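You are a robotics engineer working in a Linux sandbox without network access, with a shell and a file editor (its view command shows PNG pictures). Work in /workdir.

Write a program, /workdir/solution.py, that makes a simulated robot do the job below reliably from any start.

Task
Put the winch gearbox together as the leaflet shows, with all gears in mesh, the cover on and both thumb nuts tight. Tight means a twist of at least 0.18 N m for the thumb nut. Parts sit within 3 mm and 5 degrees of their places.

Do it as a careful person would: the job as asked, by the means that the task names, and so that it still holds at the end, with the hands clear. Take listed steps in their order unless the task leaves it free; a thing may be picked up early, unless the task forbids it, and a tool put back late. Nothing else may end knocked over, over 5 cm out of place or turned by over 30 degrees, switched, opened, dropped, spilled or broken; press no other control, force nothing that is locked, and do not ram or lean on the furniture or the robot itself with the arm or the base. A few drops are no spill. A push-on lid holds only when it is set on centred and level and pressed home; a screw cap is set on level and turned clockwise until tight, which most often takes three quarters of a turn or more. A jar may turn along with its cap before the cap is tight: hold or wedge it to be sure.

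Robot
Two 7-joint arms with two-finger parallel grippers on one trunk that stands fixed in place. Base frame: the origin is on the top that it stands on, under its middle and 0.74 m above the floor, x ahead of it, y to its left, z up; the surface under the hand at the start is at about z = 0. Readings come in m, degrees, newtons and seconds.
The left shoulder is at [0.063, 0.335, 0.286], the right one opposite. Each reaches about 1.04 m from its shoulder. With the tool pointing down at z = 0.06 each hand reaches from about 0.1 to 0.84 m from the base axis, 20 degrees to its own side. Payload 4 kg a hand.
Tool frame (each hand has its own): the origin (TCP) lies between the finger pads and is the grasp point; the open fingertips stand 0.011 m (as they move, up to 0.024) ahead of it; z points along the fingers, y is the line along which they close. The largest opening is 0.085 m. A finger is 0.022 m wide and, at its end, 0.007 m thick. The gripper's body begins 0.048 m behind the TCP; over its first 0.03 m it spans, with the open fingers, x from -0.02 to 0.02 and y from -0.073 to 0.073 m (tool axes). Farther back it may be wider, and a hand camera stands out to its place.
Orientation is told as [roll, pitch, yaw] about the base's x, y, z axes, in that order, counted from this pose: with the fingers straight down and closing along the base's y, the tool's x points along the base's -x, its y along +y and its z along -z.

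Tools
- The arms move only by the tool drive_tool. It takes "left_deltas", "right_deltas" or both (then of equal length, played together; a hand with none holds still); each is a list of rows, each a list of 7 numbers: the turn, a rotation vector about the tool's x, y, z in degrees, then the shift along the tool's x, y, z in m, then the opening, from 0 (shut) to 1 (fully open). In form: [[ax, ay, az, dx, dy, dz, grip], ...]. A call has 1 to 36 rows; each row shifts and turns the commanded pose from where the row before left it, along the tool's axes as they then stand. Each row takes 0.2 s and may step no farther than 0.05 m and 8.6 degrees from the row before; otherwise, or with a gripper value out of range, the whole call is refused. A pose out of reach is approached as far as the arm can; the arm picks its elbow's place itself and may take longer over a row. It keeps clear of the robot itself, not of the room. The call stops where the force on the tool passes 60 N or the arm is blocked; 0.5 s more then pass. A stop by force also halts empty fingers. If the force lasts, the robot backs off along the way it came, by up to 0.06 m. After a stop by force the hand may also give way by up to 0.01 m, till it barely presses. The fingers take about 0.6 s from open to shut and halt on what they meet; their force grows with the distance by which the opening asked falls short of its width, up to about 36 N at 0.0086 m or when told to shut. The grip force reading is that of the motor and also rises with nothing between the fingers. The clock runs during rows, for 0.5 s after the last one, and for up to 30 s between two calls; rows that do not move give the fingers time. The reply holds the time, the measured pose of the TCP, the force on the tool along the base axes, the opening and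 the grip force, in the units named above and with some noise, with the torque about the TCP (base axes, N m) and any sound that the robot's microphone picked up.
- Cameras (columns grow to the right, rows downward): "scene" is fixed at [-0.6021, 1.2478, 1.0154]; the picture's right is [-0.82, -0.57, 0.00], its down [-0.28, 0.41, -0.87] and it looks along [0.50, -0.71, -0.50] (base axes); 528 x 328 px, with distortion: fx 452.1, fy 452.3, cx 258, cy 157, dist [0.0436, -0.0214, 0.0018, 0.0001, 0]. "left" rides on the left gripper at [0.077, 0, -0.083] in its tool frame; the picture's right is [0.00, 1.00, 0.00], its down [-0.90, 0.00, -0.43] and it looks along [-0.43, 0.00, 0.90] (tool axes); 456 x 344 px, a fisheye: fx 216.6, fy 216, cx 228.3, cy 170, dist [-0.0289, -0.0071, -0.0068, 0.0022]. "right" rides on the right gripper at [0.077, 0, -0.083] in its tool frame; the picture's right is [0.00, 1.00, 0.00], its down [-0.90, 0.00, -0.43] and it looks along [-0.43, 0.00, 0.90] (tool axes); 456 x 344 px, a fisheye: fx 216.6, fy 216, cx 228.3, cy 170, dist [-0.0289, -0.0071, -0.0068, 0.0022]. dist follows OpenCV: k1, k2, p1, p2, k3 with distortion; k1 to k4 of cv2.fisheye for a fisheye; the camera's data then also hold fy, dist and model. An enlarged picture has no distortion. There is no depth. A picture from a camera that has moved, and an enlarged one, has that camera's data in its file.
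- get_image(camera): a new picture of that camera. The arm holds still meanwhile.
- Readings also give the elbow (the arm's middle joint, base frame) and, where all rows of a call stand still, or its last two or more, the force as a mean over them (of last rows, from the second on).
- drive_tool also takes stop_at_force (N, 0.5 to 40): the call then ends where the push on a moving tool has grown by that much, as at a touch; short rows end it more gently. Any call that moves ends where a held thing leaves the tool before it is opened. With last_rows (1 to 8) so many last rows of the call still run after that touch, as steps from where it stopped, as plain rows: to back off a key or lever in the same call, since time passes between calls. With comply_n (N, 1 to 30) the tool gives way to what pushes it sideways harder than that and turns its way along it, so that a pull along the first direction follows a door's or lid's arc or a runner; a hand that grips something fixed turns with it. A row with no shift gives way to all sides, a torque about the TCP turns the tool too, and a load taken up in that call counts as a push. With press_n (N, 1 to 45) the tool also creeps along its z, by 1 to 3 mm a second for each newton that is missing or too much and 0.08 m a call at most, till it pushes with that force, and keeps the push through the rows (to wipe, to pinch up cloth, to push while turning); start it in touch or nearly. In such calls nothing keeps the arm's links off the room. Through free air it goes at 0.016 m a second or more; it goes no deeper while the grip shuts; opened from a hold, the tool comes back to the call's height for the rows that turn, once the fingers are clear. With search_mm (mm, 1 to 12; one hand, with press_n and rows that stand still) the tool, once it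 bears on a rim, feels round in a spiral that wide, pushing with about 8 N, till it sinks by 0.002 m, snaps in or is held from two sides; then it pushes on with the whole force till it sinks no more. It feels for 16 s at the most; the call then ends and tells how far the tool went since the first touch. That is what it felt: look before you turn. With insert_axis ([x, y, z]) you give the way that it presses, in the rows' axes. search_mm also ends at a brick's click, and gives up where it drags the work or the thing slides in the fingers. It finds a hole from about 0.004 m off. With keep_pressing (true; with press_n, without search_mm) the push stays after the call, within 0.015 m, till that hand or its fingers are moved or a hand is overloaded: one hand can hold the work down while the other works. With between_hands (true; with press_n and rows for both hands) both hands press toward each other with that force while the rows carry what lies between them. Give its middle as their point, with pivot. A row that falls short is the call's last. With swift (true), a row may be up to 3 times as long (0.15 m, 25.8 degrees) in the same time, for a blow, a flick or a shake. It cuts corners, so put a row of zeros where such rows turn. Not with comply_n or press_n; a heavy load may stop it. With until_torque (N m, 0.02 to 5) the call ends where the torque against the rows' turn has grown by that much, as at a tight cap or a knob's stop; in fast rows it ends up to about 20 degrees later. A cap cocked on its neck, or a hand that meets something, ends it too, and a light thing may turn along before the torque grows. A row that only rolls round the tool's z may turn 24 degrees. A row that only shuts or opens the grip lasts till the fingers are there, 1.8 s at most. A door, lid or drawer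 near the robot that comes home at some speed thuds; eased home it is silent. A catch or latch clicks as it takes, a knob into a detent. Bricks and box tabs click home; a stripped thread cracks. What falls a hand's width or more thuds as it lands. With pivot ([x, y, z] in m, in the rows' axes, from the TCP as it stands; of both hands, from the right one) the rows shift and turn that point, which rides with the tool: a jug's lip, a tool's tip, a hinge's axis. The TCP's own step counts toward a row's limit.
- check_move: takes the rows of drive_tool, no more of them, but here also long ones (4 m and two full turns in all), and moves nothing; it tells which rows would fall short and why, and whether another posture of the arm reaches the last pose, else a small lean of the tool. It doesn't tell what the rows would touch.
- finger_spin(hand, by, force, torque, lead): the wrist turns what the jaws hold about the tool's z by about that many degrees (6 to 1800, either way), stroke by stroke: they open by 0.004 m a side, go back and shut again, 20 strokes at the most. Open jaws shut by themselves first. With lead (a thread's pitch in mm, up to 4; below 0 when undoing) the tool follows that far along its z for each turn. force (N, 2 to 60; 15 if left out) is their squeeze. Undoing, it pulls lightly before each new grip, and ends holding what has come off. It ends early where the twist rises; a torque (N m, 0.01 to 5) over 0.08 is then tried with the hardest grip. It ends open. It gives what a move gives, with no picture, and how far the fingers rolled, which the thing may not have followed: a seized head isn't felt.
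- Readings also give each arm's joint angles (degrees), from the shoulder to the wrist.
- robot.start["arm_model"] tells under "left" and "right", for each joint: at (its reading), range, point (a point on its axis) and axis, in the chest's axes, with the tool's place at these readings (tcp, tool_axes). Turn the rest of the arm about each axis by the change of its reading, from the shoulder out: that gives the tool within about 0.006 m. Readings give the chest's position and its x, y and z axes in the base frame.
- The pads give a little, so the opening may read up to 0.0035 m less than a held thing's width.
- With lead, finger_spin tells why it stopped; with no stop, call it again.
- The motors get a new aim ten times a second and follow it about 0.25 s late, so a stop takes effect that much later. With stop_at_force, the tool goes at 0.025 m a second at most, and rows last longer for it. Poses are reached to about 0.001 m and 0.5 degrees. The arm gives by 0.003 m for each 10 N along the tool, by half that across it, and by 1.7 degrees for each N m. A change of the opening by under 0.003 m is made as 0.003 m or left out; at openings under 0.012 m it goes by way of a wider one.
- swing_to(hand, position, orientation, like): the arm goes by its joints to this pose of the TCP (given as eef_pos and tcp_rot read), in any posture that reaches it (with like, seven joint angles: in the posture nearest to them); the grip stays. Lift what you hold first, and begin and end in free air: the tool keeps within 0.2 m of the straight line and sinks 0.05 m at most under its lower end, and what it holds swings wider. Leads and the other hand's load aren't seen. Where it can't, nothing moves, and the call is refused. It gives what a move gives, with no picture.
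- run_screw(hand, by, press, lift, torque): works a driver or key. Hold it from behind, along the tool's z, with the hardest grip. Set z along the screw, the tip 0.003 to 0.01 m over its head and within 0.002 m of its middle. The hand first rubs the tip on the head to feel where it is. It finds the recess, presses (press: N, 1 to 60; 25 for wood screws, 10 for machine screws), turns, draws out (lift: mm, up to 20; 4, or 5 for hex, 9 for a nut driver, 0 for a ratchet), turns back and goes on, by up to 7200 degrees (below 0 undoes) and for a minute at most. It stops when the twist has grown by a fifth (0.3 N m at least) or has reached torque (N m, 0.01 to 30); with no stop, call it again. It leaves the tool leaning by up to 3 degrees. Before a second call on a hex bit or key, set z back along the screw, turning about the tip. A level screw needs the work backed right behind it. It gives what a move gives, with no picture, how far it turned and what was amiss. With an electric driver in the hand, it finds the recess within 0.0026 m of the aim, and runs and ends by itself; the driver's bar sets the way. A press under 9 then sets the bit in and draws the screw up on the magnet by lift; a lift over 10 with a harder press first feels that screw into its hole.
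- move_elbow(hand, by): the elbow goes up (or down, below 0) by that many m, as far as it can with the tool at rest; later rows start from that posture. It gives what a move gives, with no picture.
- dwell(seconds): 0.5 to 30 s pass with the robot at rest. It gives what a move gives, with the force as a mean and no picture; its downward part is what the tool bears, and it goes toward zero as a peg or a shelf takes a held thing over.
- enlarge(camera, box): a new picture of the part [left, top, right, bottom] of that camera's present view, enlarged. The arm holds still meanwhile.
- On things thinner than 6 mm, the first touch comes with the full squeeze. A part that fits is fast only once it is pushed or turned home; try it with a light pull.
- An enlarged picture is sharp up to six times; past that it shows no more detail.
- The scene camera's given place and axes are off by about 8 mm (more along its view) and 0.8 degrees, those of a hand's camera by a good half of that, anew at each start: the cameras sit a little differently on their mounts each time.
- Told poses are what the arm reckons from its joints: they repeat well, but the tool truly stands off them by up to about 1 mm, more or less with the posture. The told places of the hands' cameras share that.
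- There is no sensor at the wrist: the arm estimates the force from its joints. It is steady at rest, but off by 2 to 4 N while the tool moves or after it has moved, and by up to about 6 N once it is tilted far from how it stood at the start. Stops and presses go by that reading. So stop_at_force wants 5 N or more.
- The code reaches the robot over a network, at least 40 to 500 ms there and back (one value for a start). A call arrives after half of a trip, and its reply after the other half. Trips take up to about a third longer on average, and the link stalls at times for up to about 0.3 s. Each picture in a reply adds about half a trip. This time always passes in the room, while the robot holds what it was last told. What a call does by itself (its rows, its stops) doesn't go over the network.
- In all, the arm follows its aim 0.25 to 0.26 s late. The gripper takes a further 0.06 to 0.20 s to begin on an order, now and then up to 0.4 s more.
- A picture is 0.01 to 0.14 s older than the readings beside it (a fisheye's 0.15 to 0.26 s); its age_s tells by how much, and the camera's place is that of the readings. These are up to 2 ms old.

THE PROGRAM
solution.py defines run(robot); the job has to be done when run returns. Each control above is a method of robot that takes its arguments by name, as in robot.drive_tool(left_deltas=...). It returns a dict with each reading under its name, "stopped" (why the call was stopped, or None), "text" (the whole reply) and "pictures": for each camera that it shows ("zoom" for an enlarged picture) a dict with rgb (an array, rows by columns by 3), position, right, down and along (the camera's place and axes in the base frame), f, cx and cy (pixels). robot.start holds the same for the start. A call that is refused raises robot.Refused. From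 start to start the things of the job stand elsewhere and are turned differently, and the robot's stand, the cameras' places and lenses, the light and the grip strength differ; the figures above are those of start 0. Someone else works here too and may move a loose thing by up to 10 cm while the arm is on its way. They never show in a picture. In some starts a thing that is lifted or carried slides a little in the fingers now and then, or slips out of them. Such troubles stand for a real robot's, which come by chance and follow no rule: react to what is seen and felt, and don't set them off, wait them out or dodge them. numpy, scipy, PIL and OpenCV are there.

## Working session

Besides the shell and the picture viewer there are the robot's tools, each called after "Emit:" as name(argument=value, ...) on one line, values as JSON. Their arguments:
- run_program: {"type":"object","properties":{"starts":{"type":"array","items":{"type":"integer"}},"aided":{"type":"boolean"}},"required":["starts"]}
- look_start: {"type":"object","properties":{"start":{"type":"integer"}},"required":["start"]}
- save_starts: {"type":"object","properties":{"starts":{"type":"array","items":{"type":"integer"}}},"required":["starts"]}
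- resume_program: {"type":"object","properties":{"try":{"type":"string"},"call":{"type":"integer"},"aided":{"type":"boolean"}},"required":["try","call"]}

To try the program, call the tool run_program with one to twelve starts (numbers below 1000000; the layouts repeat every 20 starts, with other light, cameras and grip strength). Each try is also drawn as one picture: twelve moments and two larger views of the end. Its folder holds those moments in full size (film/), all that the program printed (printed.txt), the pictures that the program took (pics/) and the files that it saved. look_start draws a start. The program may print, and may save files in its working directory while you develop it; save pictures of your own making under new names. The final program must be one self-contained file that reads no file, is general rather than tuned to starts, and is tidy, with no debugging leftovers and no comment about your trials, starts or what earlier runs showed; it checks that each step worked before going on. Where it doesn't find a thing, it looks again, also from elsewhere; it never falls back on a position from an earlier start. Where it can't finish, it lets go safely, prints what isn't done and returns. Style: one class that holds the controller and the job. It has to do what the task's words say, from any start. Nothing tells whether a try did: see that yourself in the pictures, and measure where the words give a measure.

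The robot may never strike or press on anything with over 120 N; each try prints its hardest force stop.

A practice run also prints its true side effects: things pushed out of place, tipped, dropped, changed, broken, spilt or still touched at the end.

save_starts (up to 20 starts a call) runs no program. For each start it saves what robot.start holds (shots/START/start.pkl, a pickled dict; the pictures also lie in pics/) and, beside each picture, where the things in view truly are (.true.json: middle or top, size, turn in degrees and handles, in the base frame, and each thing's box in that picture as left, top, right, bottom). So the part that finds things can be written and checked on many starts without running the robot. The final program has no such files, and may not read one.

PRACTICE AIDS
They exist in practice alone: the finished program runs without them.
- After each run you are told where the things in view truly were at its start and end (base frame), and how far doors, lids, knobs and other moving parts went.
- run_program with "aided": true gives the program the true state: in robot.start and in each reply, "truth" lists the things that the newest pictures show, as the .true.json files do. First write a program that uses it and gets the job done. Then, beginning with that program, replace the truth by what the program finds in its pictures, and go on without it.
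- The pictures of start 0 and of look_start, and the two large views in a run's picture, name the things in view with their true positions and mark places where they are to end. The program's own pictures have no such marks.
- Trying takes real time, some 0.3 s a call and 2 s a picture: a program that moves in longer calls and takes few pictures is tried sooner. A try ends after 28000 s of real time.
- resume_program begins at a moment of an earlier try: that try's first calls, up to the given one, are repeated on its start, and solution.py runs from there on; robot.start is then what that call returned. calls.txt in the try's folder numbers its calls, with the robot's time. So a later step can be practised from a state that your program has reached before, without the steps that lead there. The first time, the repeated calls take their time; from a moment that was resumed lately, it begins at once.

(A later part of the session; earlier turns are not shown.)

```bash
cd /workdir; sed -n 420,800p src/main.py
```

```text
            if not self.in_hand():
                self.survey()
                return
            if arrived:
                at = self.tool(hand) @ self.hold.at
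                goal = pose((BOARD + plan.drop - self.lowest(self.hold.kind, at)) * UP) @ self.tool(hand)
                self.move(hand, goal, stride=2 * MM, stop_at_force=8)
                if self.tool(hand)[2, 3] - goal[2, 3] < 5 * MM:
                    at = self.tool(hand) @ self.hold.at
                    self.loose.append(Record(kind=self.hold.kind, at=at, score=1.0, sure=True))
                    self.let_go(hand, gap)
                    return
                taken.append(at[:3, 3])
                self.rise(hand)
        raise RuntimeError('there is no free place to set a part down')

    def tighten(self, seat):
        """Spin a thumb nut down its stud, stroke by stroke, until it is tight on the cover."""
        place = carry(self.case, seat.place)
        hand = min(SIDE, key=lambda hand: abs(np.linalg.norm(place[:2] - self.shoulder[hand][:2]) - 0.43))
        _, width, low, _ = self.shapes['nut'].grips[0]
        wide, shut, tight = width + 9 * MM, width - 3 * MM, False
        self.use(hand)
        for _ in range(4):
            at = self.inspect(hand, seat)
            if at is None:
                self.survey()
                continue
            if tight and at[2, 3] < seat.place[2] - 4 * MM:
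                return
            place = carry(self.case, at[:3, 3]) + (low + 2.5 * MM + TIP) * UP
            start = pointing_down(place, self.bearing(hand, pose(place)) + 120 * DEG)
            self.fingers(hand, wide)
            self.travel(hand, pose(0.02 * UP) @ start)
            self.move(hand, start, stride=2 * MM, stop_at_force=8)
            if self.tool(hand)[2, 3] - place[2] < 3 * MM:
                tight = self.run_nut(hand, start, wide, shut)
            self.let_go(hand, wide)
        raise RuntimeError(f'the {seat.name} did not come tight')

    def run_nut(self, hand, start, wide, shut):
        """Turn the nut between the fingers clockwise; whether it then bore the full twist."""
        lead, rows, floor = 1 * MM, 10, carry(self.case, 0.063 * UP)[2] + 6 * MM + TIP
        for _ in range(13):
            self.fingers(hand, shut)
            sink = min(lead * 24 / 360, max(start[2, 3] - floor, 0) / rows)
            self.drive(hand, [[0, 0, 24, 0, 0, sink]] * rows, until_torque=0.25)
            stop = self.now['stopped'] or ''
            turned = (heading(start @ FLIP) - heading(self.tool(hand) @ FLIP) + 0.5) % (2 * np.pi) - 0.5
            self.grip[hand] = wide / OPENING
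            self.drive(hand, [[0] * 6] + [[0, 0, -turned / DEG / rows, 0, 0, 0]] * rows)
            start = pose(-sink * rows * UP) @ start
            self.move(hand, start)
            if 'torque' in stop:
                break
        for _ in range(3):
            self.now = self.robot.finger_spin(hand=hand, by=60, lead=lead / MM, torque=0.3)
            if 'rose to the torque' in (self.now['stopped'] or ''):
                return True
        return False

    def clear_hands(self):
        try:
            if self.hold:
                self.set_down()
        except (RuntimeError, self.robot.Refused):
            self.move(self.hold.hand, pose(-0.3 * UP) @ self.tool(self.hold.hand), stride=4 * MM, stop_at_force=6)
            self.let_go(self.hold.hand, self.hold.grip[1] + 0.012)
        for hand in SIDE:
            self.park(hand)

    # ---------------------------------------------------------------- finding things

    def overviews(self):
        """Both halves of the bench from above, each time from a slightly different place."""
        spread = 0.26 + 0.05 * np.sin(2.0 * self.surveys)
        self.surveys += 1
        for hand in SIDE:
            self.park(hand)
        return [self.overview(hand, SIDE[hand] * spread) for hand in SIDE]

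    def overview(self, hand, y):
        self.travel(hand, pointing_down((0.31, y, 0.45), 0))
        tiles = [self.picture(hand, (x, y + aside, 0), 0.145)
                 for aside in (-0.1, 0.1, -0.3, 0.3) for x in (0.17, 0.42)]
        self.park(hand)
        return self.mosaic(hand, tiles, y)

    def survey(self):
        views = self.overviews()
        self.find_case(views)
        self.take_stock(views)

    def find_case(self, views):
        if self.case is None:
            guesses = self.turned('case', np.eye(4))
        else:
            guesses = [spin(heading(self.case) + angle * DEG) for angle in range(-60, 61, 4)]
        found = [self.best('case', [pose((*spot[:2], BOARD)) @ guess for guess in guesses], [view], 0.02, LEVEL)
                 for view in views for spot in self.circles(view, 0.068, 0.045)]
        at, score = max(found, key=lambda one: one[1])
        if score > 0.35:
            self.case = at
        return score > 0.35

    def check_case(self, hand, span):
        """Measure the case with this hand's camera; whether it is still about where it was."""
        view = self.look(hand, carry(self.case, 0.03 * UP), 0.12)
        if self.hold:
            view.blockers.append((self.tool(hand) @ self.hold.at, self.shapes[self.hold.kind].solids))
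        at, score = self.best('case', [self.case @ spin(a * DEG) for a in (-3, 0, 3)], [view], span, LEVEL)
        if score > 0.45:
            self.case = at
        return score > 0.45

    def calibrate(self, hand):
        """Fit the camera's seat on its mount to views of the case from several sides."""
        self.use(hand)
        middle, views = carry(self.case, 0.03 * UP), []
        for swing, z, out in ((-70, 0.22, 0), (0, 0.17, -0.03), (70, 0.22, 0), (60, 0.28, 0.11)):
            self.look_over(hand, middle, SIDE[hand] * swing * DEG, z, out)
            views.append(self.look(hand, middle, 0.125))
        guesses = [self.case @ spin(angle * DEG) for angle in (-3, 0, 3, 177, 180, 183)]
        slack = [5 * MM] * 3 + [DEG, DEG, 3 * DEG]
        alone = [self.best('case', guesses, [view], (0.025, 0.015), slack)[0] for view in views]
        at = pose((*alone[1][:2, 3], BOARD), heading(alone[1]) * UP)
        alone = [one @ spin(np.pi * (one[:3, 0] @ at[:3, 0] < 0)) for one in alone]
        matches = [self.match('case', one, view, MM) for one, view in zip(alone, views)]
        slack = [0.02, 0.02, 0, 0, 0, 2 * DEG, 5 * MM, 5 * MM, 8 * MM] + [0.6 * DEG] * 3
        for reach in (0.02, 0.005, 0.002):
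            at = self.adjust(at, views, matches, reach, slack, np.zeros(12))
        at = self.fit('case', at, views, slack)
        if min(self.score('case', at, [view]) for view in views) < 0.5:
            self.mount[hand] = np.eye(4)
            return False
        self.case = at
        return True

    def find_board(self, views):
        guesses = [pose(-BOARD * UP) @ self.case @ spin(angle * DEG) for angle in range(-8, 9)]
        self.board, score = self.best('board', guesses, views, 0.15, LEVEL)
        return score > 0.3

    def take_stock(self, views):
        """List the loose parts, and map what else stands on the bench."""
        wanted = [seat.kind for seat in self.seats if seat.at is None]
        self.loose = []
        for kind in set(wanted) - set(SMALL):
            found = [self.recognise(kind, [view], spot, (0,), (0.012, 0.012))
                     for view in views for spot in self.circles(view, 0.0617, 0.025)]
            at, score = max(found, key=lambda one: one[1])
            if score > 0.3:
                self.loose.append(Record(kind=kind, at=at, score=score, sure=False))
        large = [('case', self.case)] + [(part.kind, part.at) for part in self.loose]
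        self.bare = np.any([self.bare_floor(view) for view in views], 0)
        for kind, at in large:
            self.claim(kind, at)
        apart, on_top = [], []
        for view in views:
            for spot in self.tangles(view):
                alone = sample(np.float32(self.bare), self.cells(spot + polar(0.033, around(24)))[None]).mean()
                if min(self.distance(kind, local(at, [spot]))[0] for kind, at in large) < 0.012:
                    on_top.append((view, spot, 0.045, 0.33))
                elif alone > 0.55:
                    floor = BOARD * (self.distance('board', local(self.board, [spot - UP]))[0] < 0)
                    apart.append((view, spot, floor, alone))
        self.list_small(apart, SMALL)
        clear = [part.kind for part in self.loose if part.score > 0.33]
        self.list_small(on_top, [kind for kind in SMALL if clear.count(kind) < wanted.count(kind)])

    def list_small(self, spots, kinds):
        """Add what the spots most look like to the loose parts; only the planets are of brass."""
        found = []
        for view, spot, floor, trust in spots:
            rings = spot + polar(np.arange(1, 31, 2)[:, None] * MM, around(36))
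            colours = sample(view.image, self.project(view, rings)[0])
            dark = colours[:8].mean(2).min() < np.median(colours[-2:]) - 0.6
            brass = (colours[3:8, :, 0] - colours[3:8, :, 2]).mean() > 0.2
            for kind in kinds:
                if dark and (kind == 'planet') == brass:
                    point = self.on_plane(view, self.project(view, spot)[0], floor + self.shapes[kind].middle[2])
                    at, score = self.recognise(kind, [view], point, (0, 28), 0.012, MM)
                    found.append(Record(kind=kind, at=at, score=score * trust, sure=False))
        for part in sorted(found, key=lambda part: -part.score):
            known = [other.at for other in self.loose if other.kind in SMALL]
            known += [self.case @ seat.at for seat in self.seats if seat.at is not None and seat.kind in SMALL]
            if part.score > 0.15 and all(np.linalg.norm((part.at - at)[:2, 3]) > 0.02 for at in known):
                self.loose.append(part)

    def bare_floor(self, view):
        """Which cells of the bench show the colour of the mat or, on the board, that of the board."""
        pixels, _ = self.project(view, self.grid)
        colour = cv2.blur(sample(view.image, pixels), (2, 2))
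        seen = colour.min(2) > 2.9
        shade = colour.mean(2)
        tint = colour - shade[..., None]
        out = self.distance('board', local(self.board, self.grid.reshape(-1, 3) - UP)).reshape(seen.shape)
        bare = np.zeros_like(seen)
        for swatch, where in (((out > 0.02) & (out < 0.1), out > -0.012), (out < -0.01, out < 0.015)):
            if (swatch & seen).any():
                off = np.linalg.norm(tint - np.median(tint[swatch & seen], 0), axis=2)
                bare |= where & seen & (off < 0.1) & (np.abs(shade - np.median(shade[swatch & seen])) < 0.8)
        return bare

    def claim(self, kind, at):
        """Strike a known thing from the map, and work out how far each cell lies from the rest."""
        points = local(at, (self.grid + (at[2, 3] + 0.01) * UP).reshape(-1, 3))
        self.bare |= self.distance(kind, points).reshape(self.bare.shape) < (0.02 if kind == 'case' else 0.011)
        clutter = cv2.morphologyEx(np.uint8(~self.bare), cv2.MORPH_OPEN, disc(2))
        outside, inside = (cv2.distanceTransform(mask, cv2.DIST_L2, 3) for mask in (1 - clutter, clutter))
        self.room = (outside - inside) * 3 * MM

    def circles(self, view, radius, z):
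        """Where a view from above shows circles of about that radius."""
        field = cv2.GaussianBlur(cv2.pyrDown(view.field), (0, 0), 1.2)
        size = radius * view.f / (self.camera(view)[2, 3] - z) / 2
        kernel = np.zeros((2 * round(size) + 3,) * 2 + (2,), np.float32)
        rim = polar(1, around(200))[:, :2]
        kernel[tuple(np.round(size * rim[:, ::-1] + len(kernel) // 2).astype(int).T)] = doubled(rim)
        strength = sum(cv2.filter2D(field[..., k], -1, kernel[..., k], borderType=cv2.BORDER_CONSTANT) for k in (0, 1))
        return self.peaks(view, strength, 3, 25, 0.4 * strength.max(), z)

    def tangles(self, view):
        """Where a view from above shows a small knot of edges in all directions."""
        field = cv2.pyrDown(view.field)
        spread = cv2.GaussianBlur(np.linalg.norm(field, axis=2), (0, 0), 6.5)
        strength = spread - np.linalg.norm(cv2.GaussianBlur(field, (0, 0), 6.5), axis=2)
        strength[strength < cv2.dilate(strength, disc(6))] = 0
        return self.peaks(view, strength, 60, 15, np.median(spread) + 0.15, 0.02)

    def peaks(self, view, strength, count, spacing, least, z):
        spots = []
        for _ in range(count):
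            _, value, _, pixel = cv2.minMaxLoc(strength)
            if value > least:
                cv2.circle(strength, pixel, spacing, -1, -1)
                spots.append(self.on_plane(view, 2 * np.array(pixel), z))
        return spots

    def examine(self, hand, part):
        """Look at a loose part from two sides, to learn what it is and how it lies."""
        middle, views = carry(part.at, self.shapes[part.kind].middle), []
        for side in (-1, 1):
            self.look_over(hand, middle, side * 50 * DEG, 0.23, 0.02)
            views.append(self.look(hand, middle, self.shapes[part.kind].radius + 0.03))
        kinds, tilts = (SMALL, TILTS) if part.kind in SMALL else ([part.kind], (0, 7, 14, 21))
        fits = {kind: self.recognise(kind, views, middle, tilts, (0.018, 0.018)) for kind in kinds}
        kind = max(fits, key=lambda kind: fits[kind][1])
        at, score = fits[kind]
        if score < 0.45:
            self.forget(part)
            return False
        if tilt(at) < 5 * DEG:
            z = min((0, BOARD), key=lambda z: abs(z - at[2, 3]))
            if abs(z - at[2, 3]) < 3 * MM:
                at = self.fit(kind, pose((*at[:2, 3], z), heading(at) * UP), views, LEVEL)
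        part.kind, part.at, part.score, part.sure = kind, at, score, True
        self.claim(kind, at)
        return True

    def forget(self, part):
        self.loose = [other for other in self.loose if other is not part]

    def holding(self):
        """Whether the fingers are still kept apart by the part."""
        if self.hold and not -5 * MM < self.now[self.hold.hand + '_finger_gap'] - self.hold.grip[1] < 3 * MM:
            self.hold = None
        return bool(self.hold)

    def in_hand(self):
        """Measure how the part sits in the fingers; whether it is still there."""
        if not self.holding():
            return False
        hold, shape = self.hold, self.shapes[self.hold.kind]
        tool = self.tool(hold.hand)
        at = tool @ hold.at
        views = [self.look(hold.hand, carry(at, shape.middle), shape.radius + 0.01)]
        views += [self.look(hold.hand, carry(at, (x, y, top)), 0.022) for x, y, *_, top in shape.solids if x]
        pads = tool @ pose((TIP - 5 * MM) * UP)
        slack = [4 * MM, MM, 2 * MM, 2 * DEG, 5 * DEG, 5 * DEG]
        found, score = self.best(hold.kind, [at], views, 3 * MM, slack, pads)
        if score < 0.6:
            swings = [pads @ pose(turn=(0, angle * DEG, 0)) @ np.linalg.inv(pads) @ at for angle in range(-40, 41, 10)]
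            guesses = [guess for swung in swings for guess in self.turned(hold.kind, swung)]
            other, better = self.best(hold.kind, guesses, views, (0.01, 0.008), slack, pads)
            found, score = (other, better) if better > score else (found, score)
        if not self.holding():
            return False
        if score > 0.35:
            hold.at = np.linalg.inv(tool) @ found
        return True

    def held_square(self):
        """Whether the part is held by its proper grip, along the fingers."""
        proper = self.hold.grip[1] == self.shapes[self.hold.kind].grips[0][1]
        return proper and tilt(FLIP @ self.hold.at) < 15 * DEG

    # ---------------------------------------------------------------- pictures

    @staticmethod
    def told(picture):
        u, _, vt = np.linalg.svd(np.stack([picture['right'], picture['down'], picture['along']], 1))
        return pose(picture['position'], u @ vt)

    def picture(self, hand, middle, radius):
        """An enlarged picture of a round patch."""
        lens, camera = self.lens[hand], self.tool(hand) @ self.fixing[hand] @ self.mount[hand]
        rays = unit(local(camera, middle + polar(radius, around(16))))
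        angle = np.arccos(rays[:, 2:])
        bent = angle * np.polyval([*lens['dist'][::-1], 1], np.minimum(angle, 1.3) ** 2)
        pixels = unit(rays[:, :2]) * bent * [lens['f'], lens['fy']] + [lens['cx'], lens['cy']]
        size = np.array(lens['rgb'].shape[1::-1])
        low = np.clip(pixels.min(0), 0, size - 24)
        high = np.clip(pixels.max(0), low + 24, size)
        self.now = {**self.now, **self.robot.enlarge(camera=hand, box=[int(edge) for edge in (*low, *high)])}
        return self.now['pictures']['zoom']

    def look(self, hand, middle, radius):
        picture = self.picture(hand, middle, radius)
        view = self.view(hand, self.told(picture), np.log(picture['rgb'].astype(np.float32) + 20),
                         picture['f'], (picture['cx'], picture['cy']))
        half = self.now[hand + '_finger_gap'] / 2
        fingers = [(x, side * (half + out), 0, radius, -0.08, z) for side in (-1, 1) for x in (-0.007, 0, 0.007)
                   for out, radius, z in ((0.004, 0.0055, TIP), (0.012, 0.009, -0.005), (0.022, 0.013, -0.025))]
        view.blockers.append((self.tool(hand), np.array(fingers)))
        return view

    def look_over(self, hand, point, swing, z, out=0.0):
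        """Bring the camera over a point, on the side that lies so far round from straight out."""
        azimuth = self.bearing(hand, pose(point)) + swing
        place = np.array([*point[:2], z]) + polar(out, azimuth)
        place[0] = max(place[0], 0.2)
        tools = [pointing_down(place + rise * UP, azimuth) for rise in np.arange(0, 0.2, 0.02)]
        clear = [tool for tool in tools if self.clear_aloft(hand, tool)]
        self.travel(hand, (clear or tools[-1:])[0])

    def mosaic(self, hand, tiles, y, size=0.7 * MM):
        """Join enlarged pictures taken from one place into a view straight down."""
        told = self.told(tiles[0])
        down = pointing_down(told[:3, 3], -np.pi / 2)
        f, centre = told[2, 3] / size, np.array([y + 0.43 - told[1, 3], 0.58 - told[0, 3]]) / size
        extent = (round(0.86 / size), round(0.55 / size))
        total = np.zeros((*extent[::-1], 4), np.float32)
        for tile in tiles:
            lens = np.array([[tile['f'], 0, tile['cx']], [0, tile['f'], tile['cy']], [0, 0, 1]])
            warp = (np.array([[f, 0, centre[0]], [0, f, centre[1]], [0, 0, 1]])
                    @ down[:3, :3].T @ self.told(tile)[:3, :3] @ np.linalg.inv(lens))
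            fades = [np.minimum(np.arange(n), np.arange(n)[::-1]).clip(0, 40) / 40 for n in tile['rgb'].shape[:2]]
            weight = np.outer(*fades)[..., None].astype(np.float32) ** 2
            image = np.log(tile['rgb'].astype(np.float32) + 20)
            patch = cv2.warpPerspective(np.dstack([image * weight, weight]), warp, extent)
            shared = (patch[::4, ::4, 3] > 0.1) & (total[::4, ::4, 3] > 0.1)
            if shared.any():
                old, new = total[::4, ::4][shared], patch[::4, ::4][shared]
                patch[..., :3] += np.median(old[:, :3] / old[:, 3:] - new[:, :3] / new[:, 3:], 0) * patch[..., 3:]
            total += patch
        view = self.view(hand, told, total[..., :3] / (total[..., 3:] + 1e-9), f, centre)
        view.swivel = np.linalg.inv(told) @ down
        rim = cv2.dilate(np.uint8(total[..., 3] < 1e-4), disc(5)) > 0
        view.field[rim] = view.tensor[rim] = 0
        return view

    @staticmethod
    def view(hand, told, image, f, centre):
        """A picture, in logarithms of its colours, with the strength and direction of its edges."""
        soft = cv2.GaussianBlur(image, (0, 0), 0.8)
        gx, gy = cv2.Sobel(soft, cv2.CV_32F, 1, 0), cv2.Sobel(soft, cv2.CV_32F, 0, 1)
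        xx, yy, xy = (np.einsum('ijk,ijk->ij', a, b) for a, b in ((gx, gx), (gy, gy), (gx, gy)))
        grain = max(8 * float(np.median((xx + yy)[::3, ::3])), 0.02)
        return Record(hand=hand, told=told, swivel=np.eye(4), f=f, centre=np.array(centre, float), image=image,
                      grain=grain, tensor=cv2.merge([xx, 2 * xy, yy]), blockers=[], coarse={},
                      field=cv2.merge([xx - yy, 2 * xy]) / (xx + yy + grain)[..., None])

    def camera(self, view):
        return view.told @ self.mount[view.hand] @ view.swivel

    def project(self, view, points):
        seen = local(self.camera(view), points)
        return view.centre + view.f * seen[..., :2] / seen[..., 2:], seen[..., 2]

    @staticmethod
```

```bash
cd /workdir; sed -n 800,1195p src/main.py
```

```text
    @staticmethod
    def rays(view, pixels):
        """The lines of sight of pixels, in the axes of the camera on its mount."""
        flat = (pixels - view.centre) / view.f
        return np.concatenate([flat, np.ones_like(flat[..., :1])], -1) @ view.swivel[:3, :3].T

    def on_plane(self, view, pixel, z):
        camera = view.told @ self.mount[view.hand]
        ray = camera[:3, :3] @ self.rays(view, pixel)
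        return camera[:3, 3] + ray * (z - camera[2, 3]) / ray[2]

    # ---------------------------------------------------------------- fitting shapes to pictures

    @staticmethod
    def hidden(points, eye, solids, inset=0.4 * MM):
        """Which points have one of the tubes between them and the eye."""
        x, y, inner, outer, bottom, top = solids.T[:, :, None]
        dx, dy, dz = (eye - points).T
        a, b = ((z - points[:, 2]) / (dz + 1e-9) for z in (bottom + inset, top - inset))
        first, last = np.maximum(np.minimum(a, b), 0), np.minimum(np.maximum(a, b), 1)
        ox, oy = points[:, 0] - x, points[:, 1] - y
        nearest = np.clip(-(ox * dx + oy * dy) / (dx * dx + dy * dy + 1e-12), first, last)
        least, one, two = ((ox + t * dx) ** 2 + (oy + t * dy) ** 2 for t in (nearest, first, last))
        through = (np.maximum(one, two) < (inner + inset) ** 2) & (inner > 0)
        return ((first < last) & (least < (outer - inset) ** 2) & ~through).any(0)

    def edges(self, kind, at, view, blocked=True):
        """A shape's edges as a view would show them: points, pixels, normals and depths."""
        shape, eye = self.shapes[kind], self.camera(view)[:3, 3]
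        seen_from = local(at, eye)
        points, tangents = [shape.points], [shape.tangents]
        for x, y, _, radius, bottom, top in shape.walls:
            dx, dy = seen_from[0] - x, seen_from[1] - y
            if np.hypot(dx, dy) > radius + 0.15 * abs(seen_from[2]):
                angles = np.arctan2(dy, dx) + np.array([[-1], [1]]) * np.arccos(radius / np.hypot(dx, dy))
                outline = polar(radius, angles, np.arange(bottom + shape.step / 2, top, shape.step)).reshape(-1, 3)
                points.append(outline + [x, y, 0])
                tangents.append(np.broadcast_to(UP, outline.shape))
        points, tangents = np.vstack(points), np.vstack(tangents)
        keep = ~self.hidden(points, seen_from, shape.solids)
        points, placed = points[keep], carry(at, points[keep])
        pixels, depth = self.project(view, placed)
        along = self.project(view, carry(at, points + tangents[keep] * MM))[0] - pixels
        keep = ((depth > 0.02) & (pixels > 3).all(1) & (pixels < np.array(view.field.shape[1::-1]) - 4).all(1)
                & (np.linalg.norm(along, axis=1) * depth / view.f > 0.3 * MM))
        for frame, solids in view.blockers if blocked else ():
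            keep &= ~self.hidden(local(frame, placed), local(frame, eye), solids)
        return points[keep], pixels[keep], unit(along[keep])[:, ::-1] * [1, -1], depth[keep]

    def score(self, kind, at, views):
        """How well the pictures' edges run along those of a shape, from 0 to 1."""
        total, count = 0.0, 0.1 * len(self.shapes[kind].points) * len(views)
        seen = 0
        for view in views:
            _, pixels, normals, _ = self.edges(kind, at, view)
            if len(pixels):
                total += (sample(view.field, pixels[None])[0] * doubled(normals)).sum()
                seen += len(pixels)
        return float(total / max(seen, count))

    def match(self, kind, at, view, reach):
        """For points on a shape's edges, the planes of sight through the nearest edges in a view."""
        points, pixels, normals, depth = self.edges(kind, at, view)
        if len(points) == 0:
            return points, points, depth, depth
        size = np.median(depth) / view.f
        span = max(reach / size, 1.5)
        steps = np.arange(-int(span) - 2, int(span) + 3)
        xx, xy, yy = sample(view.tensor, pixels[:, None] + normals[:, None] * steps[:, None]).transpose(2, 0, 1)
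        nx, ny = normals.T[:, :, None]
        across = np.maximum(xx * nx * nx + xy * nx * ny + yy * ny * ny, 0)
        slope = np.sqrt(across)
        clean = np.maximum(2 * across - xx - yy, 0) / (xx + yy + view.grain)
        before, here, after = slope[:, :-2], slope[:, 1:-1], slope[:, 2:]
        weight = clean[:, 1:-1] * (here >= before) * (here > after)
        pick = np.arange(len(points)), (weight * np.sqrt(here) * np.exp(-(steps[1:-1] / span) ** 2)).argmax(1)
        between = 0.5 * (before - after)[pick] / ((before - 2 * here + after)[pick] - 1e-9)
        found = pixels + normals * (steps[1:-1][pick[1]] + between.clip(-0.5, 0.5))[:, None]
        planes = unit(np.cross(self.rays(view, found), self.rays(view, found + normals[:, ::-1] * [1, -1])))
        return points, planes, weight[pick], np.full(len(points), max(size, 0.2 * MM))

    def adjust(self, at, views, matches, reach, slack, moved, pivot=None):
        """One robust step of a pose toward its matches; a slack of twelve moves the mount too."""
        slack = np.pad(slack, (0, 12 - len(slack)))
        pivot = pose(at[:3, 3]) if pivot is None else pivot
        rows, errors = [], []
        for view, (points, planes, _, _) in zip(views, matches):
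            camera = view.told @ self.mount[view.hand]
            seen, about = local(camera, carry(at, points)), local(pivot, carry(at, points))
            normals = planes @ camera[:3, :3].T @ pivot[:3, :3]
            rows.append(np.hstack([normals, np.cross(about, normals), -planes, np.cross(planes, seen)]))
            errors.append((planes * seen).sum(1))
        rows, errors = np.vstack(rows) * slack, np.concatenate(errors)
        weights, sizes = (np.concatenate([match[k] for match in matches]) for k in (2, 3))
        step = np.zeros(12)
        for _ in range(4):
            misfit = (errors + rows @ step) / np.maximum(0.4 * reach, 0.6 * sizes)
            weighted = rows.T * (0.3 * weights / (1 + misfit ** 2) / sizes ** 2)
            step = -np.linalg.solve(weighted @ rows + np.eye(12), weighted @ errors + moved)
        moved += step
        step *= slack
        self.mount[views[0].hand] = self.mount[views[0].hand] @ pose(step[6:9], step[9:])
        return pivot @ pose(step[:3], step[3:6]) @ np.linalg.inv(pivot) @ at

    def fit(self, kind, at, views, slack, pivot=None):
        moved = np.zeros(12)
        for reach in np.geomspace(1.6 * self.shapes[kind].step, 0.5 * MM, 6):
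            matches = [self.match(kind, at, view, reach) for view in views]
            at = self.adjust(at, views, matches, reach, slack, moved, pivot)
        return at

    def search(self, kind, guesses, views, span, keep):
        """The best of some guesses near one place, each slid about by a span (level, upright)."""
        step, middle = self.shapes[kind].step, carry(guesses[0], self.shapes[kind].middle)
        wide, high = (np.arange(-count, count + 1) * step for count in np.round(np.append(span, 0)[:2] / step / [1, 2]))
        shifts = np.stack(np.meshgrid(wide, wide, 2 * high, indexing='ij'), -1).reshape(len(wide), -1, 3)
        totals, counts = np.zeros((len(guesses), *shifts.shape[:2])), np.ones(len(guesses))
        for view in views:
            centre, depth = self.project(view, middle)
            zoom = min(round(max(depth, 0.05) / view.f / step, 2), 1.0)
            if zoom not in view.coarse:
                small = cv2.resize(view.field, None, fx=zoom, fy=zoom, interpolation=cv2.INTER_AREA)
                view.coarse[zoom] = cv2.GaussianBlur(small, (0, 0), 0.6)
            slides = (self.project(view, middle + shifts)[0] - centre) * zoom
            half = min(int(np.abs(slides).max()) + 1, 50)
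            padded = np.pad(view.coarse[zoom], ((half, half + 1), (half, half + 1), (0, 0)))
            windows = np.lib.stride_tricks.sliding_window_view(padded, (2 * half + 1, 2 * half + 1, 2))[:, :, 0]
            for k, at in enumerate(guesses):
                _, pixels, normals, _ = self.edges(kind, at, view, blocked=len(guesses) < 10)
                x, y = ((pixels + 0.5) * zoom).astype(int).T
                agreement = (windows[y, x].reshape(len(x), (2 * half + 1) ** 2, 2) @ doubled(normals)[:, :, None]).sum(0)
                totals[k] += sample(agreement.reshape(2 * half + 1, -1), slides + half)
                counts[k] += len(x)
        totals = totals.reshape(len(guesses), -1)
        order = np.argsort(-totals.max(1) / np.sqrt(counts))[:keep]
        return [pose(shifts.reshape(-1, 3)[totals[k].argmax()]) @ guesses[k] for k in order]

    def best(self, kind, guesses, views, span, slack, pivot=None):
        """The pose that fits best, starting from some guesses, with its score."""
        fits = [self.fit(kind, at, views, slack, pivot) for at in self.search(kind, guesses, views, span, 4)]
        return max(((at, self.score(kind, at, views)) for at in fits), key=lambda one: one[1])

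    def turned(self, kind, at):
        """A pose in all turns about its axis that look different."""
        shape = self.shapes[kind]
        return [at @ spin(angle / max(shape.teeth, 1)) for angle in around(shape.phases)]

    def recognise(self, kind, views, point, tilts, span, depth=4 * MM):
        """The best pose of a part whose middle is near a point, with its score."""
        shape = self.shapes[kind]
        guesses = [pose(point, polar(angle * DEG, toward)) @ pose(-shape.middle) for angle in tilts
                   for toward in around(max(1, round(24 * np.sin(angle * DEG))))]
        if shape.teeth:
            guesses = self.search(kind, guesses, views, span, 8 if kind in SMALL else 2)
            guesses, span = [guess for at in guesses for guess in self.turned(kind, at)], 2 * shape.step
        return self.best(kind, guesses, views, span, [4 * MM, 4 * MM, depth] + [10 * DEG] * 3)

    # ---------------------------------------------------------------- planning

    def distance(self, kind, points):
        """About how far points, in a shape's own frame, lie outside it."""
        shape = self.shapes[kind]
        gaps = (np.abs(points * [1, 1, 0]) + points * UP - shape.slab).max(1) if shape.slab is not None else np.inf
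        for x, y, inner, outer, bottom, top in shape.solids:
            radius = np.hypot(points[:, 0] - x, points[:, 1] - y)
            bore = inner - radius if inner > 0.01 else -1
            gaps = np.minimum(gaps, np.maximum(np.maximum(radius - outer, bore),
                                               np.maximum(points[:, 2] - top, bottom - points[:, 2])))
        return gaps

    def lowest(self, kind, at):
        return carry(at, self.shapes[kind].points)[:, 2].min()

    def cells(self, points):
        return (points[:, 1::-1] - self.grid[0, 0, 1::-1]) / (3 * MM)

    def clutter_gap(self, points):
        """How far points keep from the other things on the bench, taken as the taller the broader."""
        room = sample(self.room, self.cells(points).clip(0, np.array(self.room.shape[::-1]) - 1)[None])[0]
        height = np.clip(0.065 + 3 * (-room - 0.03), 0.065, 0.28)
        return np.maximum(room, points[:, 2] - height).min()

    @staticmethod
    def hull(gap):
        """Points on the outside of the gripper and its camera, in the tool's frame."""
        pads = [(x, side * (gap / 2 + out), z) for x in np.linspace(-0.011, 0.011, 5) for side in (-1, 1)
                for z, thick in ((TIP, 0.007), (0.016, 0.0075), (0.008, 0.0085), (-0.004, 0.013), (-0.015, 0.02))
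                for out in (0, thick)]
        links = product((-0.014, 0, 0.014), (-gap / 2 - 0.03, gap / 2 + 0.03), [-0.03])
        body = product((-0.02, 0.02), np.linspace(-0.073, 0.073, 11), (-0.048, -0.078))
        camera = product(np.linspace(0.045, 0.105, 6), np.linspace(-0.025, 0.025, 5), (-0.068, -0.11))
        wrist = product((-0.085, 0.085), (-0.045, 0.045), (-0.15, -0.2))
        return np.array([*pads, *links, *body, *camera, *wrist])

    def bearing(self, hand, frame):
        x, y, _ = carry(frame, -WRIST * UP) - self.shoulder[hand]
        return np.arctan2(y, x)

    def wind(self, hand, tool):
        """How far the wrist is turned from having its camera point away from the shoulder."""
        return wrap(heading(tool @ FLIP) - self.bearing(hand, tool))

    def strain(self, hand, tool):
        """How awkward a pose is for an arm; infinite where it is plainly out of reach."""
        wrist = carry(tool, -WRIST * UP)
        reach = np.linalg.norm(wrist - self.shoulder[hand])
        squeeze = min(np.linalg.norm(wrist[:2]) - 0.15, np.linalg.norm((wrist - self.shoulder[OTHER[hand]])[:2]) - 0.2)
        wind, leaning = abs(self.wind(hand, tool)), tilt(tool @ FLIP)
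        if not 0.255 < reach < 0.71 or squeeze < 0 or wind > 165 * DEG or leaning > 51 * DEG:
            return np.inf
        return ((wind / (110 * DEG)) ** 2 + (leaning / (35 * DEG)) ** 2
                + max(0.28 - reach, 0) / 0.03 + max(reach - 0.5, 0) / 0.2 + max(0.04 - squeeze, 0) / 0.04)

    def crowding(self, tool, gap, part):
        """A cost for how near the gripper comes to things; the part to be taken may be close."""
        points = carry(tool, self.hull(gap))
        things = [('case', self.case), ('board', self.board)]
        things += [(other.kind, other.at) for other in self.loose
                   if other is not part and other.score > 0.33 and np.linalg.norm((other.at - tool)[:3, 3]) < 0.25]
        gaps = np.array([self.distance(kind, local(at, points)).min() for kind, at in things])
        own = self.distance(part.kind, local(part.at, points)).min() if part else 1
        firm = np.append(gaps, [points[:, 2].min(), own])
        loose = np.append(gaps, max(self.clutter_gap(points), -0.01))
        return 20 * np.maximum(1.5 - firm / MM, 0).sum() + 3 * (np.maximum(1 - loose / 0.008, 0) ** 2).sum()

    def choose(self, hand, options, part=None):
        """The cheapest option that keeps clear of things and that the arm can reach."""
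        queue = [(option.cost + self.strain(hand, option.tool), k, False) for k, option in enumerate(options)]
        heapq.heapify(queue)
        refused = []
        while queue and queue[0][0] < 60 and len(refused) < 20:
            cost, k, weighed = heapq.heappop(queue)
            tool = options[k].tool
            if not weighed:
                heapq.heappush(queue, (cost + self.crowding(tool, options[k].gap, part), k, True))
            elif not any(np.abs(tool - other).max() < 0.1 for other in refused):
                if self.reachable(hand, tool):
                    return options[k]
                refused.append(tool)
        return None

    def grasps(self, part, rough=False):
        """Ways to take a part; one that is not along its axis costs setting it down again."""
        shape, options = self.shapes[part.kind], []
        for grip in shape.grips:
            offset, width, low, high = grip
            along = np.outer(np.linspace(-0.5, 0.5, 9) * (high - low), UP)
            for azimuth, angle in product(around(12 if rough else 36), np.arange(-14, 15) * 10 * DEG):
                turn = spin(azimuth) @ pose((0, offset, (low + high) / 2), (0, angle, 0)) @ FLIP
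                if (part.at @ turn)[2, 2] > -np.cos(51 * DEG) or (angle and part.kind not in SMALL):
                    continue
                square = width == shape.grips[0][1] and abs(angle) < 11 * DEG
                cost = abs(angle) / (10 * DEG) if square else 4 + 2 * (angle / (60 * DEG)) ** 2 + (angle > 35 * DEG)
                cost += 3 * np.sin(azimuth + np.pi / 2) ** 2 * (part.kind == 'cover')
                deep = (high - low) / 2 - 2.5 * MM
                shifts = product((0,) if square else (0, -4 * MM, 4 * MM), (deep, deep - 1.5 * MM, deep + 2 * MM))
                for k, (aside, depth) in enumerate([(0, deep)] if rough else shifts):
                    x, _, z = (along @ turn[:3, :3] - [aside, 0, depth]).T
                    touch = ((np.abs(x) < 9.5 * MM) & (z < -0.5 * MM)).mean()
                    options.append(Record(cost=cost + 0.1 * k + 4 * max(0.65 - touch, 0), grip=grip, gap=width + 0.015,
                                          tool=part.at @ turn @ pose((aside, 0, depth - TIP))))
        return options

    def effort(self, hand, part, seat):
        """Roughly how hard it is for this arm to take a part and bring it to its seat."""
        over = pointing_down(carry(self.case, seat.place) + 0.04 * UP, 0)
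        take = min((grasp.cost + self.strain(hand, grasp.tool) for grasp in self.grasps(part, True)), default=20)
        return min(take, 20) + min(self.strain(hand, over), 3) - 2 * SIDE[hand] * part.at[1, 3]

    def standings(self, gap, taken):
        """Ways to set the held part down on the board, clear of the other things."""
        hand, kind = self.hold.hand, self.hold.kind
        spots = carry(self.board, [(x, y, BOARD + 0.01) for x in np.arange(-0.12, 0.121, 0.02)
                                   for y in np.arange(-0.36, 0.361, 0.02)])
        radius = self.shapes[kind].radius
        free = np.minimum(-self.distance('board', local(self.board, spots - UP)) + 0.01,
                          sample(self.room, self.cells(spots)[None])[0])
        for thing, at in [('case', self.case)] + [(part.kind, part.at) for part in self.loose]:
            free = np.minimum(free, self.distance(thing, local(at, spots)))
        for spot in taken:
            free = np.minimum(free, np.linalg.norm(spots - spot, axis=1) - 0.05)
        reach = np.linalg.norm(spots[:, :2] - self.shoulder[hand][:2], axis=1)
        costs = (np.maximum(radius + 0.04 - free, 0) / 0.01 + np.maximum(np.abs(reach - 0.42) - 0.12, 0) / 0.02
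                 + np.linalg.norm(spots[:, :2] - self.tool(hand)[:2, 3], axis=1) / 0.2)
        options, hull = [], self.hull(gap)
        for k, azimuth, limit in product([k for k in np.argsort(costs)[:16] if free[k] > radius + 0.005],
                                         around(12), (50 * DEG, 40 * DEG, 30 * DEG)):
            tool = spin(azimuth) @ np.linalg.inv(self.hold.at)
            rest = max(tilt(tool @ FLIP) - limit, 0)
            tool = pose(turn=-unit(lean(tool @ FLIP)) * rest) @ tool
            at = tool @ self.hold.at
            bottom = self.lowest(kind, at)
            drop = max(bottom + 2 * MM - carry(tool, hull)[:, 2].min(), 0)
            middle = carry(at, self.shapes[kind].middle)
            place = [*(spots[k] - middle)[:2], BOARD + drop - bottom]
            options.append(Record(cost=costs[k] + rest / (8 * DEG) + drop / (2 * MM), gap=gap, drop=drop,
                                  tool=pose(place) @ tool))
        return options

    # ---------------------------------------------------------------- moving

    def tool(self, hand):
        roll, pitch, yaw = np.radians(self.now[hand + '_tcp_rot'])
        return (pose(self.now[hand + '_eef_pos'], yaw * UP) @ pose(turn=(0, pitch, 0))
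                @ pose(turn=(roll, 0, 0)) @ spin(np.pi) @ FLIP)

    def drive(self, hand, rows, **guard):
        """Play rows with the present opening; whether they ran to their end."""
        for first in range(0, len(rows), 36):
            deltas = [[*map(float, row), float(self.grip[hand])] for row in rows[first:first + 36]]
            self.now = self.robot.drive_tool(**{hand + '_deltas': deltas}, **guard)
            if self.now['stopped']:
                return False
        return True

    def between(self, hand, start, goal, stride, turn):
        """Poses on a straight way, with the wrist turning the way that does not wind it up."""
        swing = (self.wind(hand, goal) - self.wind(hand, start)
                 + wrap(self.bearing(hand, goal) - self.bearing(hand, start)))
        shift, leaning = goal[:3, 3] - start[:3, 3], lean(goal @ FLIP) - lean(start @ FLIP)
        count = int(max(np.linalg.norm(shift) / stride, (abs(swing) + np.linalg.norm(leaning)) / turn)) + 1
        return [pointing_down(start[:3, 3] + t * shift, heading(start @ FLIP) + t * swing, lean(start @ FLIP) + t * leaning)
                for t in np.arange(1, count + 1) / count]

    def rows(self, hand, stations, stride, turn=8 * DEG, rest=1):
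        rows, last = [], self.tool(hand)
        for station in stations:
            for tool in self.between(hand, last, station, stride, turn):
                step, last = np.linalg.inv(last) @ tool, tool
                rows.append([*cv2.Rodrigues(step[:3, :3])[0].ravel() / DEG, *step[:3, 3]])
            rows += [[0] * 6] * rest
        return rows

    def move(self, hand, *stations, stride=0.035, **guard):
        return self.drive(hand, self.rows(hand, stations, stride) + [[0] * 6], **guard)

    def clear_aloft(self, hand, tool):
        return (np.linalg.norm(carry(tool, -WRIST * UP) - self.shoulder[hand]) > 0.255
                and self.clutter_gap(carry(tool, self.hull(self.grip[hand] * OPENING))) > 0.02)

    def route(self, hand, goal):
        """Stations up, across and down to a goal, no higher than the things and the arm call for."""
        for height in np.arange(CARRY, 0.36, 0.04):
            up, over = (pose(max(height - tool[2, 3], 0) * UP) @ tool for tool in (self.tool(hand), goal))
            if all(self.clear_aloft(hand, tool) for tool in self.between(hand, up, over, 0.04, 25 * DEG)[:-1]):
                break
        return [station for station, end in ((up, self.tool(hand)), (over, goal)) if station[2, 3] > end[2, 3]] + [goal]

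    def reachable(self, hand, goal):
        rows = self.rows(hand, self.route(hand, goal @ pose(-0.045 * UP)) + [goal], 0.08, 30 * DEG, 0)
        reply = self.robot.check_move(**{hand + '_deltas': [[*map(float, row), 1.0] for row in rows[:36]]})
        return not any('fall short' in key for key in reply)

    def travel(self, hand, goal):
        """Go to a pose in free air; whether the tool got there."""
        for _ in range(2):
            if not self.move(hand, *self.route(hand, goal)) and self.hold:
                return False
            if np.abs(self.tool(hand) - goal)[:3].max(0) @ [0.05, 0.05, 0.05, 1] < 0.006:
                return True
        return False

    def rise(self, hand):
        self.move(hand, pose(max(CARRY - self.tool(hand)[2, 3], 0) * UP) @ self.tool(hand))

    def fingers(self, hand, gap):
        self.grip[hand] = min(gap / OPENING, 1.0)
        self.drive(hand, [[0] * 6])

    def let_go(self, hand, gap):
        self.fingers(hand, gap)
        self.hold = None
        self.move(hand, self.tool(hand) @ pose(-0.025 * UP), stride=5 * MM)
        self.rise(hand)

    def unwind(self, hand):
        """Lift the tool a little and turn the wrist's last joint to the middle of its range."""
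        model = self.robot.start['arm_model'][hand]
        turn = -self.now[hand + '_joint angles'][6] * np.sign(np.dot(model['axis'][6], model['tool_axes'][2]))
        self.drive(hand, [[0, 0, turn / 10, 0, 0, -0.005]] * 10 + [[0] * 6])

    def park(self, hand):
        rest = pointing_down((0.33, SIDE[hand] * 0.53, 0.33), 0)
        if np.linalg.norm(self.tool(hand)[:3, 3] - rest[:3, 3]) > 0.02:
            self.travel(hand, rest)

    def use(self, hand):
        self.park(OTHER[hand])


def run(robot):
    GearboxFitter(robot).work()
```

```bash
cd /workdir; cat src/t8.py; cat src/off.py; cat src/dev.py; cat tools/base0.py | head -80
```

```text
from off import *
class Fake:
    start=START
    def check_move(s,**k):
        for r in list(k.values())[0]: assert len(r)==7
        return {}
def put(e,h,tool):
    from scipy.spatial.transform import Rotation as R
    e.now=dict(e.now); e.now[h+'_eef_pos']=tool[:3,3]; e.now[h+'_tcp_rot']=R.from_matrix(tool[:3,:3]@np.diag([-1,1,-1])).as_euler('xyz',degrees=True)
    assert np.allclose(e.tool(h),tool,atol=1e-6)
for n in map(int,sys.argv[1:]):
    e=GearboxFitter(Fake()); T=LAY[n]; c=[t for t in T if t['name']=='winch gear case'][0]['centre']
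    e.case=pose((*c[:2],BOARD)); e.board=pose((c[0]-.03,c[1],0))
    for t in T:
        k=KIND.get(t['name'])
        if k in SMALL+('ring','cover'):
            p=np.array(t['centre']); q=local(e.board,p); out=np.array([np.sign(q[0]),0,0]) if abs(q[0])-.135>abs(q[1])-.37 else np.array([0,np.sign(q[1]),0])
            at=pose(p,np.cross(UP,out)*t['tilt']*DEG)@spin(t['yaw']*DEG)@pose(-e.shapes[k].middle)
            e.loose.append(Record(kind=k,at=at,score=1,sure=True))
    for seat in e.seats:
        part=e.next_part(seat.kind); t0=time.time(); ef={h:e.effort(h,part,seat) for h in SIDE}; h=min(ef,key=ef.get); t1=time.time()
        put(e,h,pointing_down((.3,SIDE[h]*.2,.23),0))
        g=e.choose(h,e.grasps(part),part); t2=time.time(); e.forget(part)
        if not g: print(n,seat.name,'NO GRASP',ef); continue
        e.hold=Record(hand=h,kind=part.kind,grip=g.grip,at=np.linalg.inv(g.tool)@part.at); put(e,h,pose(.13*UP)@g.tool)
        s='%d %-6s (%.2f %.2f) t%d %s eff %.1f/%.1f cost %.1f+%.1f+%.1f lean %d tau %d wind %d w%d'%(n,seat.kind,*part.at[:2,3],tilt(part.at)/DEG,h[0],ef['left'],ef['right'],g.cost,e.strain(h,g.tool),e.crowding(g.tool,g.gap,part),tilt(g.tool@FLIP)/DEG,tilt(FLIP@e.hold.at)/DEG,e.wind(h,g.tool)/DEG,g.grip[1]/MM)
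        if e.held_square():
            p=e.choose(h,[Record(cost=0,gap=g.grip[1]+.007,tool=e.setting(seat,a),azimuth=a) for a in around(36)])
            s+=' | put '+('NONE' if not p else '%.1f+%.1f az %d'%(e.strain(h,p.tool),e.crowding(p.tool,p.gap,None),p.azimuth/DEG))
        else:
            p=e.choose(h,e.standings(g.grip[1]+.012,[]))
            s+=' | down '+('NONE' if not p else '%.1f+%.1f+%.1f (%.2f %.2f) lean %d rest %d drop %.1f'%(p.cost,e.strain(h,p.tool),e.crowding(p.tool,p.gap,None),*p.tool[:2,3],tilt(p.tool@FLIP)/DEG,tilt(p.tool@e.hold.at)/DEG,p.drop/MM))
        if len(sys.argv)<4 or g.cost>0.5 or 'NONE' in s or e.crowding(g.tool,g.gap,part)>2: print(s,'%.1f %.1f %.1fs'%(t1-t0,t2-t1,time.time()-t2))
        seat.at=pose(seat.place,UP*(np.pi/2)); solids=e.shapes[seat.kind].solids.copy(); solids[:,:2]=carry(seat.at,solids[:,:3]*[1,1,0])[:,:2]; solids[:,4:]+=seat.place[2]; e.shapes['case'].solids=np.vstack([e.shapes['case'].solids,solids])
import os; os.environ['OPENBLAS_NUM_THREADS']='1'
from main import *
from dev import *
import time
cv2.setNumThreads(1)
START=pickle.load(open('/workdir/shots/0/start.pkl','rb'))
def fresh(): return GearboxFitter(Record(start=START))
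def overlay(e,view,items,scale=1.,box=None,text=''):
    im=rgb_of(view); x0,y0,x1,y1=box or (0,0,im.shape[1],im.shape[0]); x0=max(x0,0);y0=max(y0,0)
    im=cv2.resize(im[y0:y1,x0:x1],None,fx=scale,fy=scale,interpolation=cv2.INTER_CUBIC if scale>=1 else cv2.INTER_AREA)
    for kind,at in items:
        for u in e.edges(kind,at,view)[1]:
            x,y=np.round((u-[x0,y0]+.5)*scale-.5).astype(int)
            if 0<=x<im.shape[1] and 0<=y<im.shape[0]: im[y:y+1+(scale>.7),x:x+1+(scale>.7)]={'cover':(255,255,0),'nut':(0,255,255),'sun':(0,0,255)}.get(kind,(255,0,255))
    cv2.putText(im,text,(3,12),0,0.42,(0,255,255))
    return im
import sys,pickle,json,numpy as np,cv2
sys.path.insert(0,'/workdir/src')
LAY=json.load(open('/workdir/tmp/layouts.json'))
KIND={'planet gear':'planet','sun gear':'sun','thumb nut':'nut','ring gear':'ring','gear cover':'cover','winch gear case':'case','winch board':'board'}
def load(n): return pickle.load(open('/workdir/data/%d.pkl'%n,'rb'))
def rgb_of(view,gamma=0.7):
    return (255*(np.clip(np.exp(view.image)-20,0,255)/255.)**gamma).astype(np.uint8)[...,::-1].copy()
def overlay(e,view,items,scale=1.,box=None,text=''):
    im=rgb_of(view); x0,y0,x1,y1=box or (0,0,im.shape[1],im.shape[0]); x0=max(x0,0);y0=max(y0,0)
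    im=cv2.resize(im[y0:y1,x0:x1],None,fx=scale,fy=scale,interpolation=cv2.INTER_CUBIC if scale>=1 else cv2.INTER_AREA)
    for kind,at in items:
        for u in e.edges(kind,at,view)[1]:
            x,y=np.round((u-[x0,y0]+.5)*scale-.5).astype(int)
            if 0<=x<im.shape[1] and 0<=y<im.shape[0]: im[y:y+2,x:x+2]=(255,0,255) if kind!='cover' else (255,255,0)
    cv2.putText(im,text,(3,12),0,0.42,(0,255,255))
    return im
def sheet(ims,cols,out='/workdir/tmp/a.png'):
    h=max(i.shape[0] for i in ims);w=max(i.shape[1] for i in ims); rows=-(-len(ims)//cols)
    M=np.zeros((rows*h,cols*w,3),np.uint8)
    for k,i in enumerate(ims): M[k//cols*h:k//cols*h+i.shape[0],k%cols*w:k%cols*w+i.shape[1]]=i
    cv2.imwrite(out,M)
import numpy as np, pickle, time, os
from scipy.spatial.transform import Rotation as Rot
R0=np.diag([-1.,1.,-1.])
def rpy(r,p,y): return Rot.from_euler('xyz',[r,p,y],degrees=True).as_matrix()@R0
class B:
    def __init__(s,robot):
        s.r=robot; s.last=robot.start; s.grip={'left':1.,'right':1.}; s.log=[]
        s.lens=robot.start['pictures']
        if 'left' not in s.lens:
            s.lens={h:robot.get_image(camera=h)['pictures'][h] for h in ('left','right')}
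        if 'left_eef_pos' not in s.last: s.last=robot.dwell(seconds=0.5)
        s.cmd={h:s.pose(h) for h in ('left','right')}
    def pose(s,h): return np.array(s.last[h+'_eef_pos']),rpy(*s.last[h+'_tcp_rot'])
    def rows(s,h,p1,R1,step=0.045,ang=8.,start=None):
        p0,Ra=start or s.cmd[h]; p1=np.array(p1,float)
        rv=Rot.from_matrix(Ra.T@R1).as_rotvec()
        n=int(max(np.ceil(np.linalg.norm(p1-p0)/step),np.ceil(np.degrees(np.linalg.norm(rv))/ang),1))
        out=[]
        for k in range(n):
            Rk=Ra@Rot.from_rotvec(rv*k/n).as_matrix()
            out.append([*map(float,np.degrees(rv/n)),*map(float,Rk.T@(p1-p0)/n),s.grip[h]])
        return out
    def go(s,h,p1,R1,step=0.045,ang=8.,hold=0,v=True,**kw):
        rows=s.rows(h,p1,R1,step,ang)+[[0,0,0,0,0,0,s.grip[h]]]*hold
        t=time.time()
        for i in range(0,len(rows),36):
            s.last=s.r.drive_tool(**{h+'_deltas':rows[i:i+36]},**kw)
            if s.last['stopped']: break
        p,R=s.pose(h)
        s.cmd[h]=(np.array(p1,float),R1)
        if s.last['stopped'] or np.linalg.norm(p-p1)>0.002: s.cmd[h]=(p,R)
        if v and (kw or s.extra() or np.linalg.norm(p-p1)>0.002): print('go',h,np.round(p1,4),'err mm',np.round((p-p1)*1e3,1),np.round(np.degrees(Rot.from_matrix(R@R1.T).as_rotvec()),2),'F',s.last[h+'_wrist_force'],'t',s.last['clock'],s.last[h+'_finger_gap'],np.round(s.last[h+'_joint angles']).astype(int),s.extra())
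        return s.last
    def fingers(s,h,g):
        s.grip[h]=g
        s.last=s.r.drive_tool(**{h+'_deltas':[[0,0,0,0,0,0,g]]})
        print('grip',g,s.last[h+'_finger_gap'],s.last[h+'_gripper_force'],s.last['stopped'],s.last[h+'_wrist_force'],s.last[h+'_torque'])
    def pix(s,h,P):
        p,R=s.pose(h); c=p+R@[0.077,0,-0.083]
        A=R@np.array([[0,1,0],[-0.902,0,-0.4318],[-0.4318,0,0.902]]).T
        q=A.T@(np.array(P)-c); th=np.arctan2(np.hypot(q[0],q[1]),q[2]); m=s.lens[h]
        d=m['dist']; td=th*(1+d[0]*th**2+d[1]*th**4+d[2]*th**6+d[3]*th**8); n=np.hypot(q[0],q[1])+1e-12
        return np.array([m['cx']+m['f']*td*q[0]/n,m['cy']+m['fy']*td*q[1]/n]),np.linalg.norm(q)
    def zoom(s,h,P,rad,tag=''):
        u,d=s.pix(h,P); w=rad/d*s.lens[h]['f']
        H,W=344,456
        box=[int(max(u[0]-w,0)),int(max(u[1]-w,0)),int(min(u[0]+w,W)),int(min(u[1]+w,H))]
        t=time.time(); r=s.r.enlarge(camera=h,box=box)
        z=r['pictures']['zoom']
        s.log.append(dict(tag=tag,hand=h,pic=z,P=P,last={k:v for k,v in s.last.items() if k not in('pictures',)},truth=r.get('truth')))
        return z
    def save(s): pickle.dump(s.log,open('log.pkl','wb'))
    def extra(s):
        return [l for l in s.last['text'].split('\n') if not l.startswith(('stops so far','left_','right_','clock','chest','left joints','right joints'))]
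    def truth(s,name):
        print('   TRUTH',[(t['centre'],t['yaw'],t['tilt']) for t in s.last.get('truth',[]) if t['name']==name])
    def see(s,h,P,rad,tag,name=None):
        s.zoom(h,P,rad,tag)
        if name: print('   TRUTH',tag,[(t['centre'],t['yaw'],t['tilt']) for t in s.log[-1]['truth'] if t['name']==name])
    def where(s,name,near):
        T=[t for t in s.r.get_image(camera='scene')['truth'] if t['name']==name]
        t=min(T,key=lambda t:np.linalg.norm(np.array(t['centre'][:2])-near[:2])); return np.array(t['centre']),t['yaw']
V=lambda *a: np.array(a,float)
def run(robot):
    b=B(robot)
    try: job(b,robot)
    finally: b.save()
```

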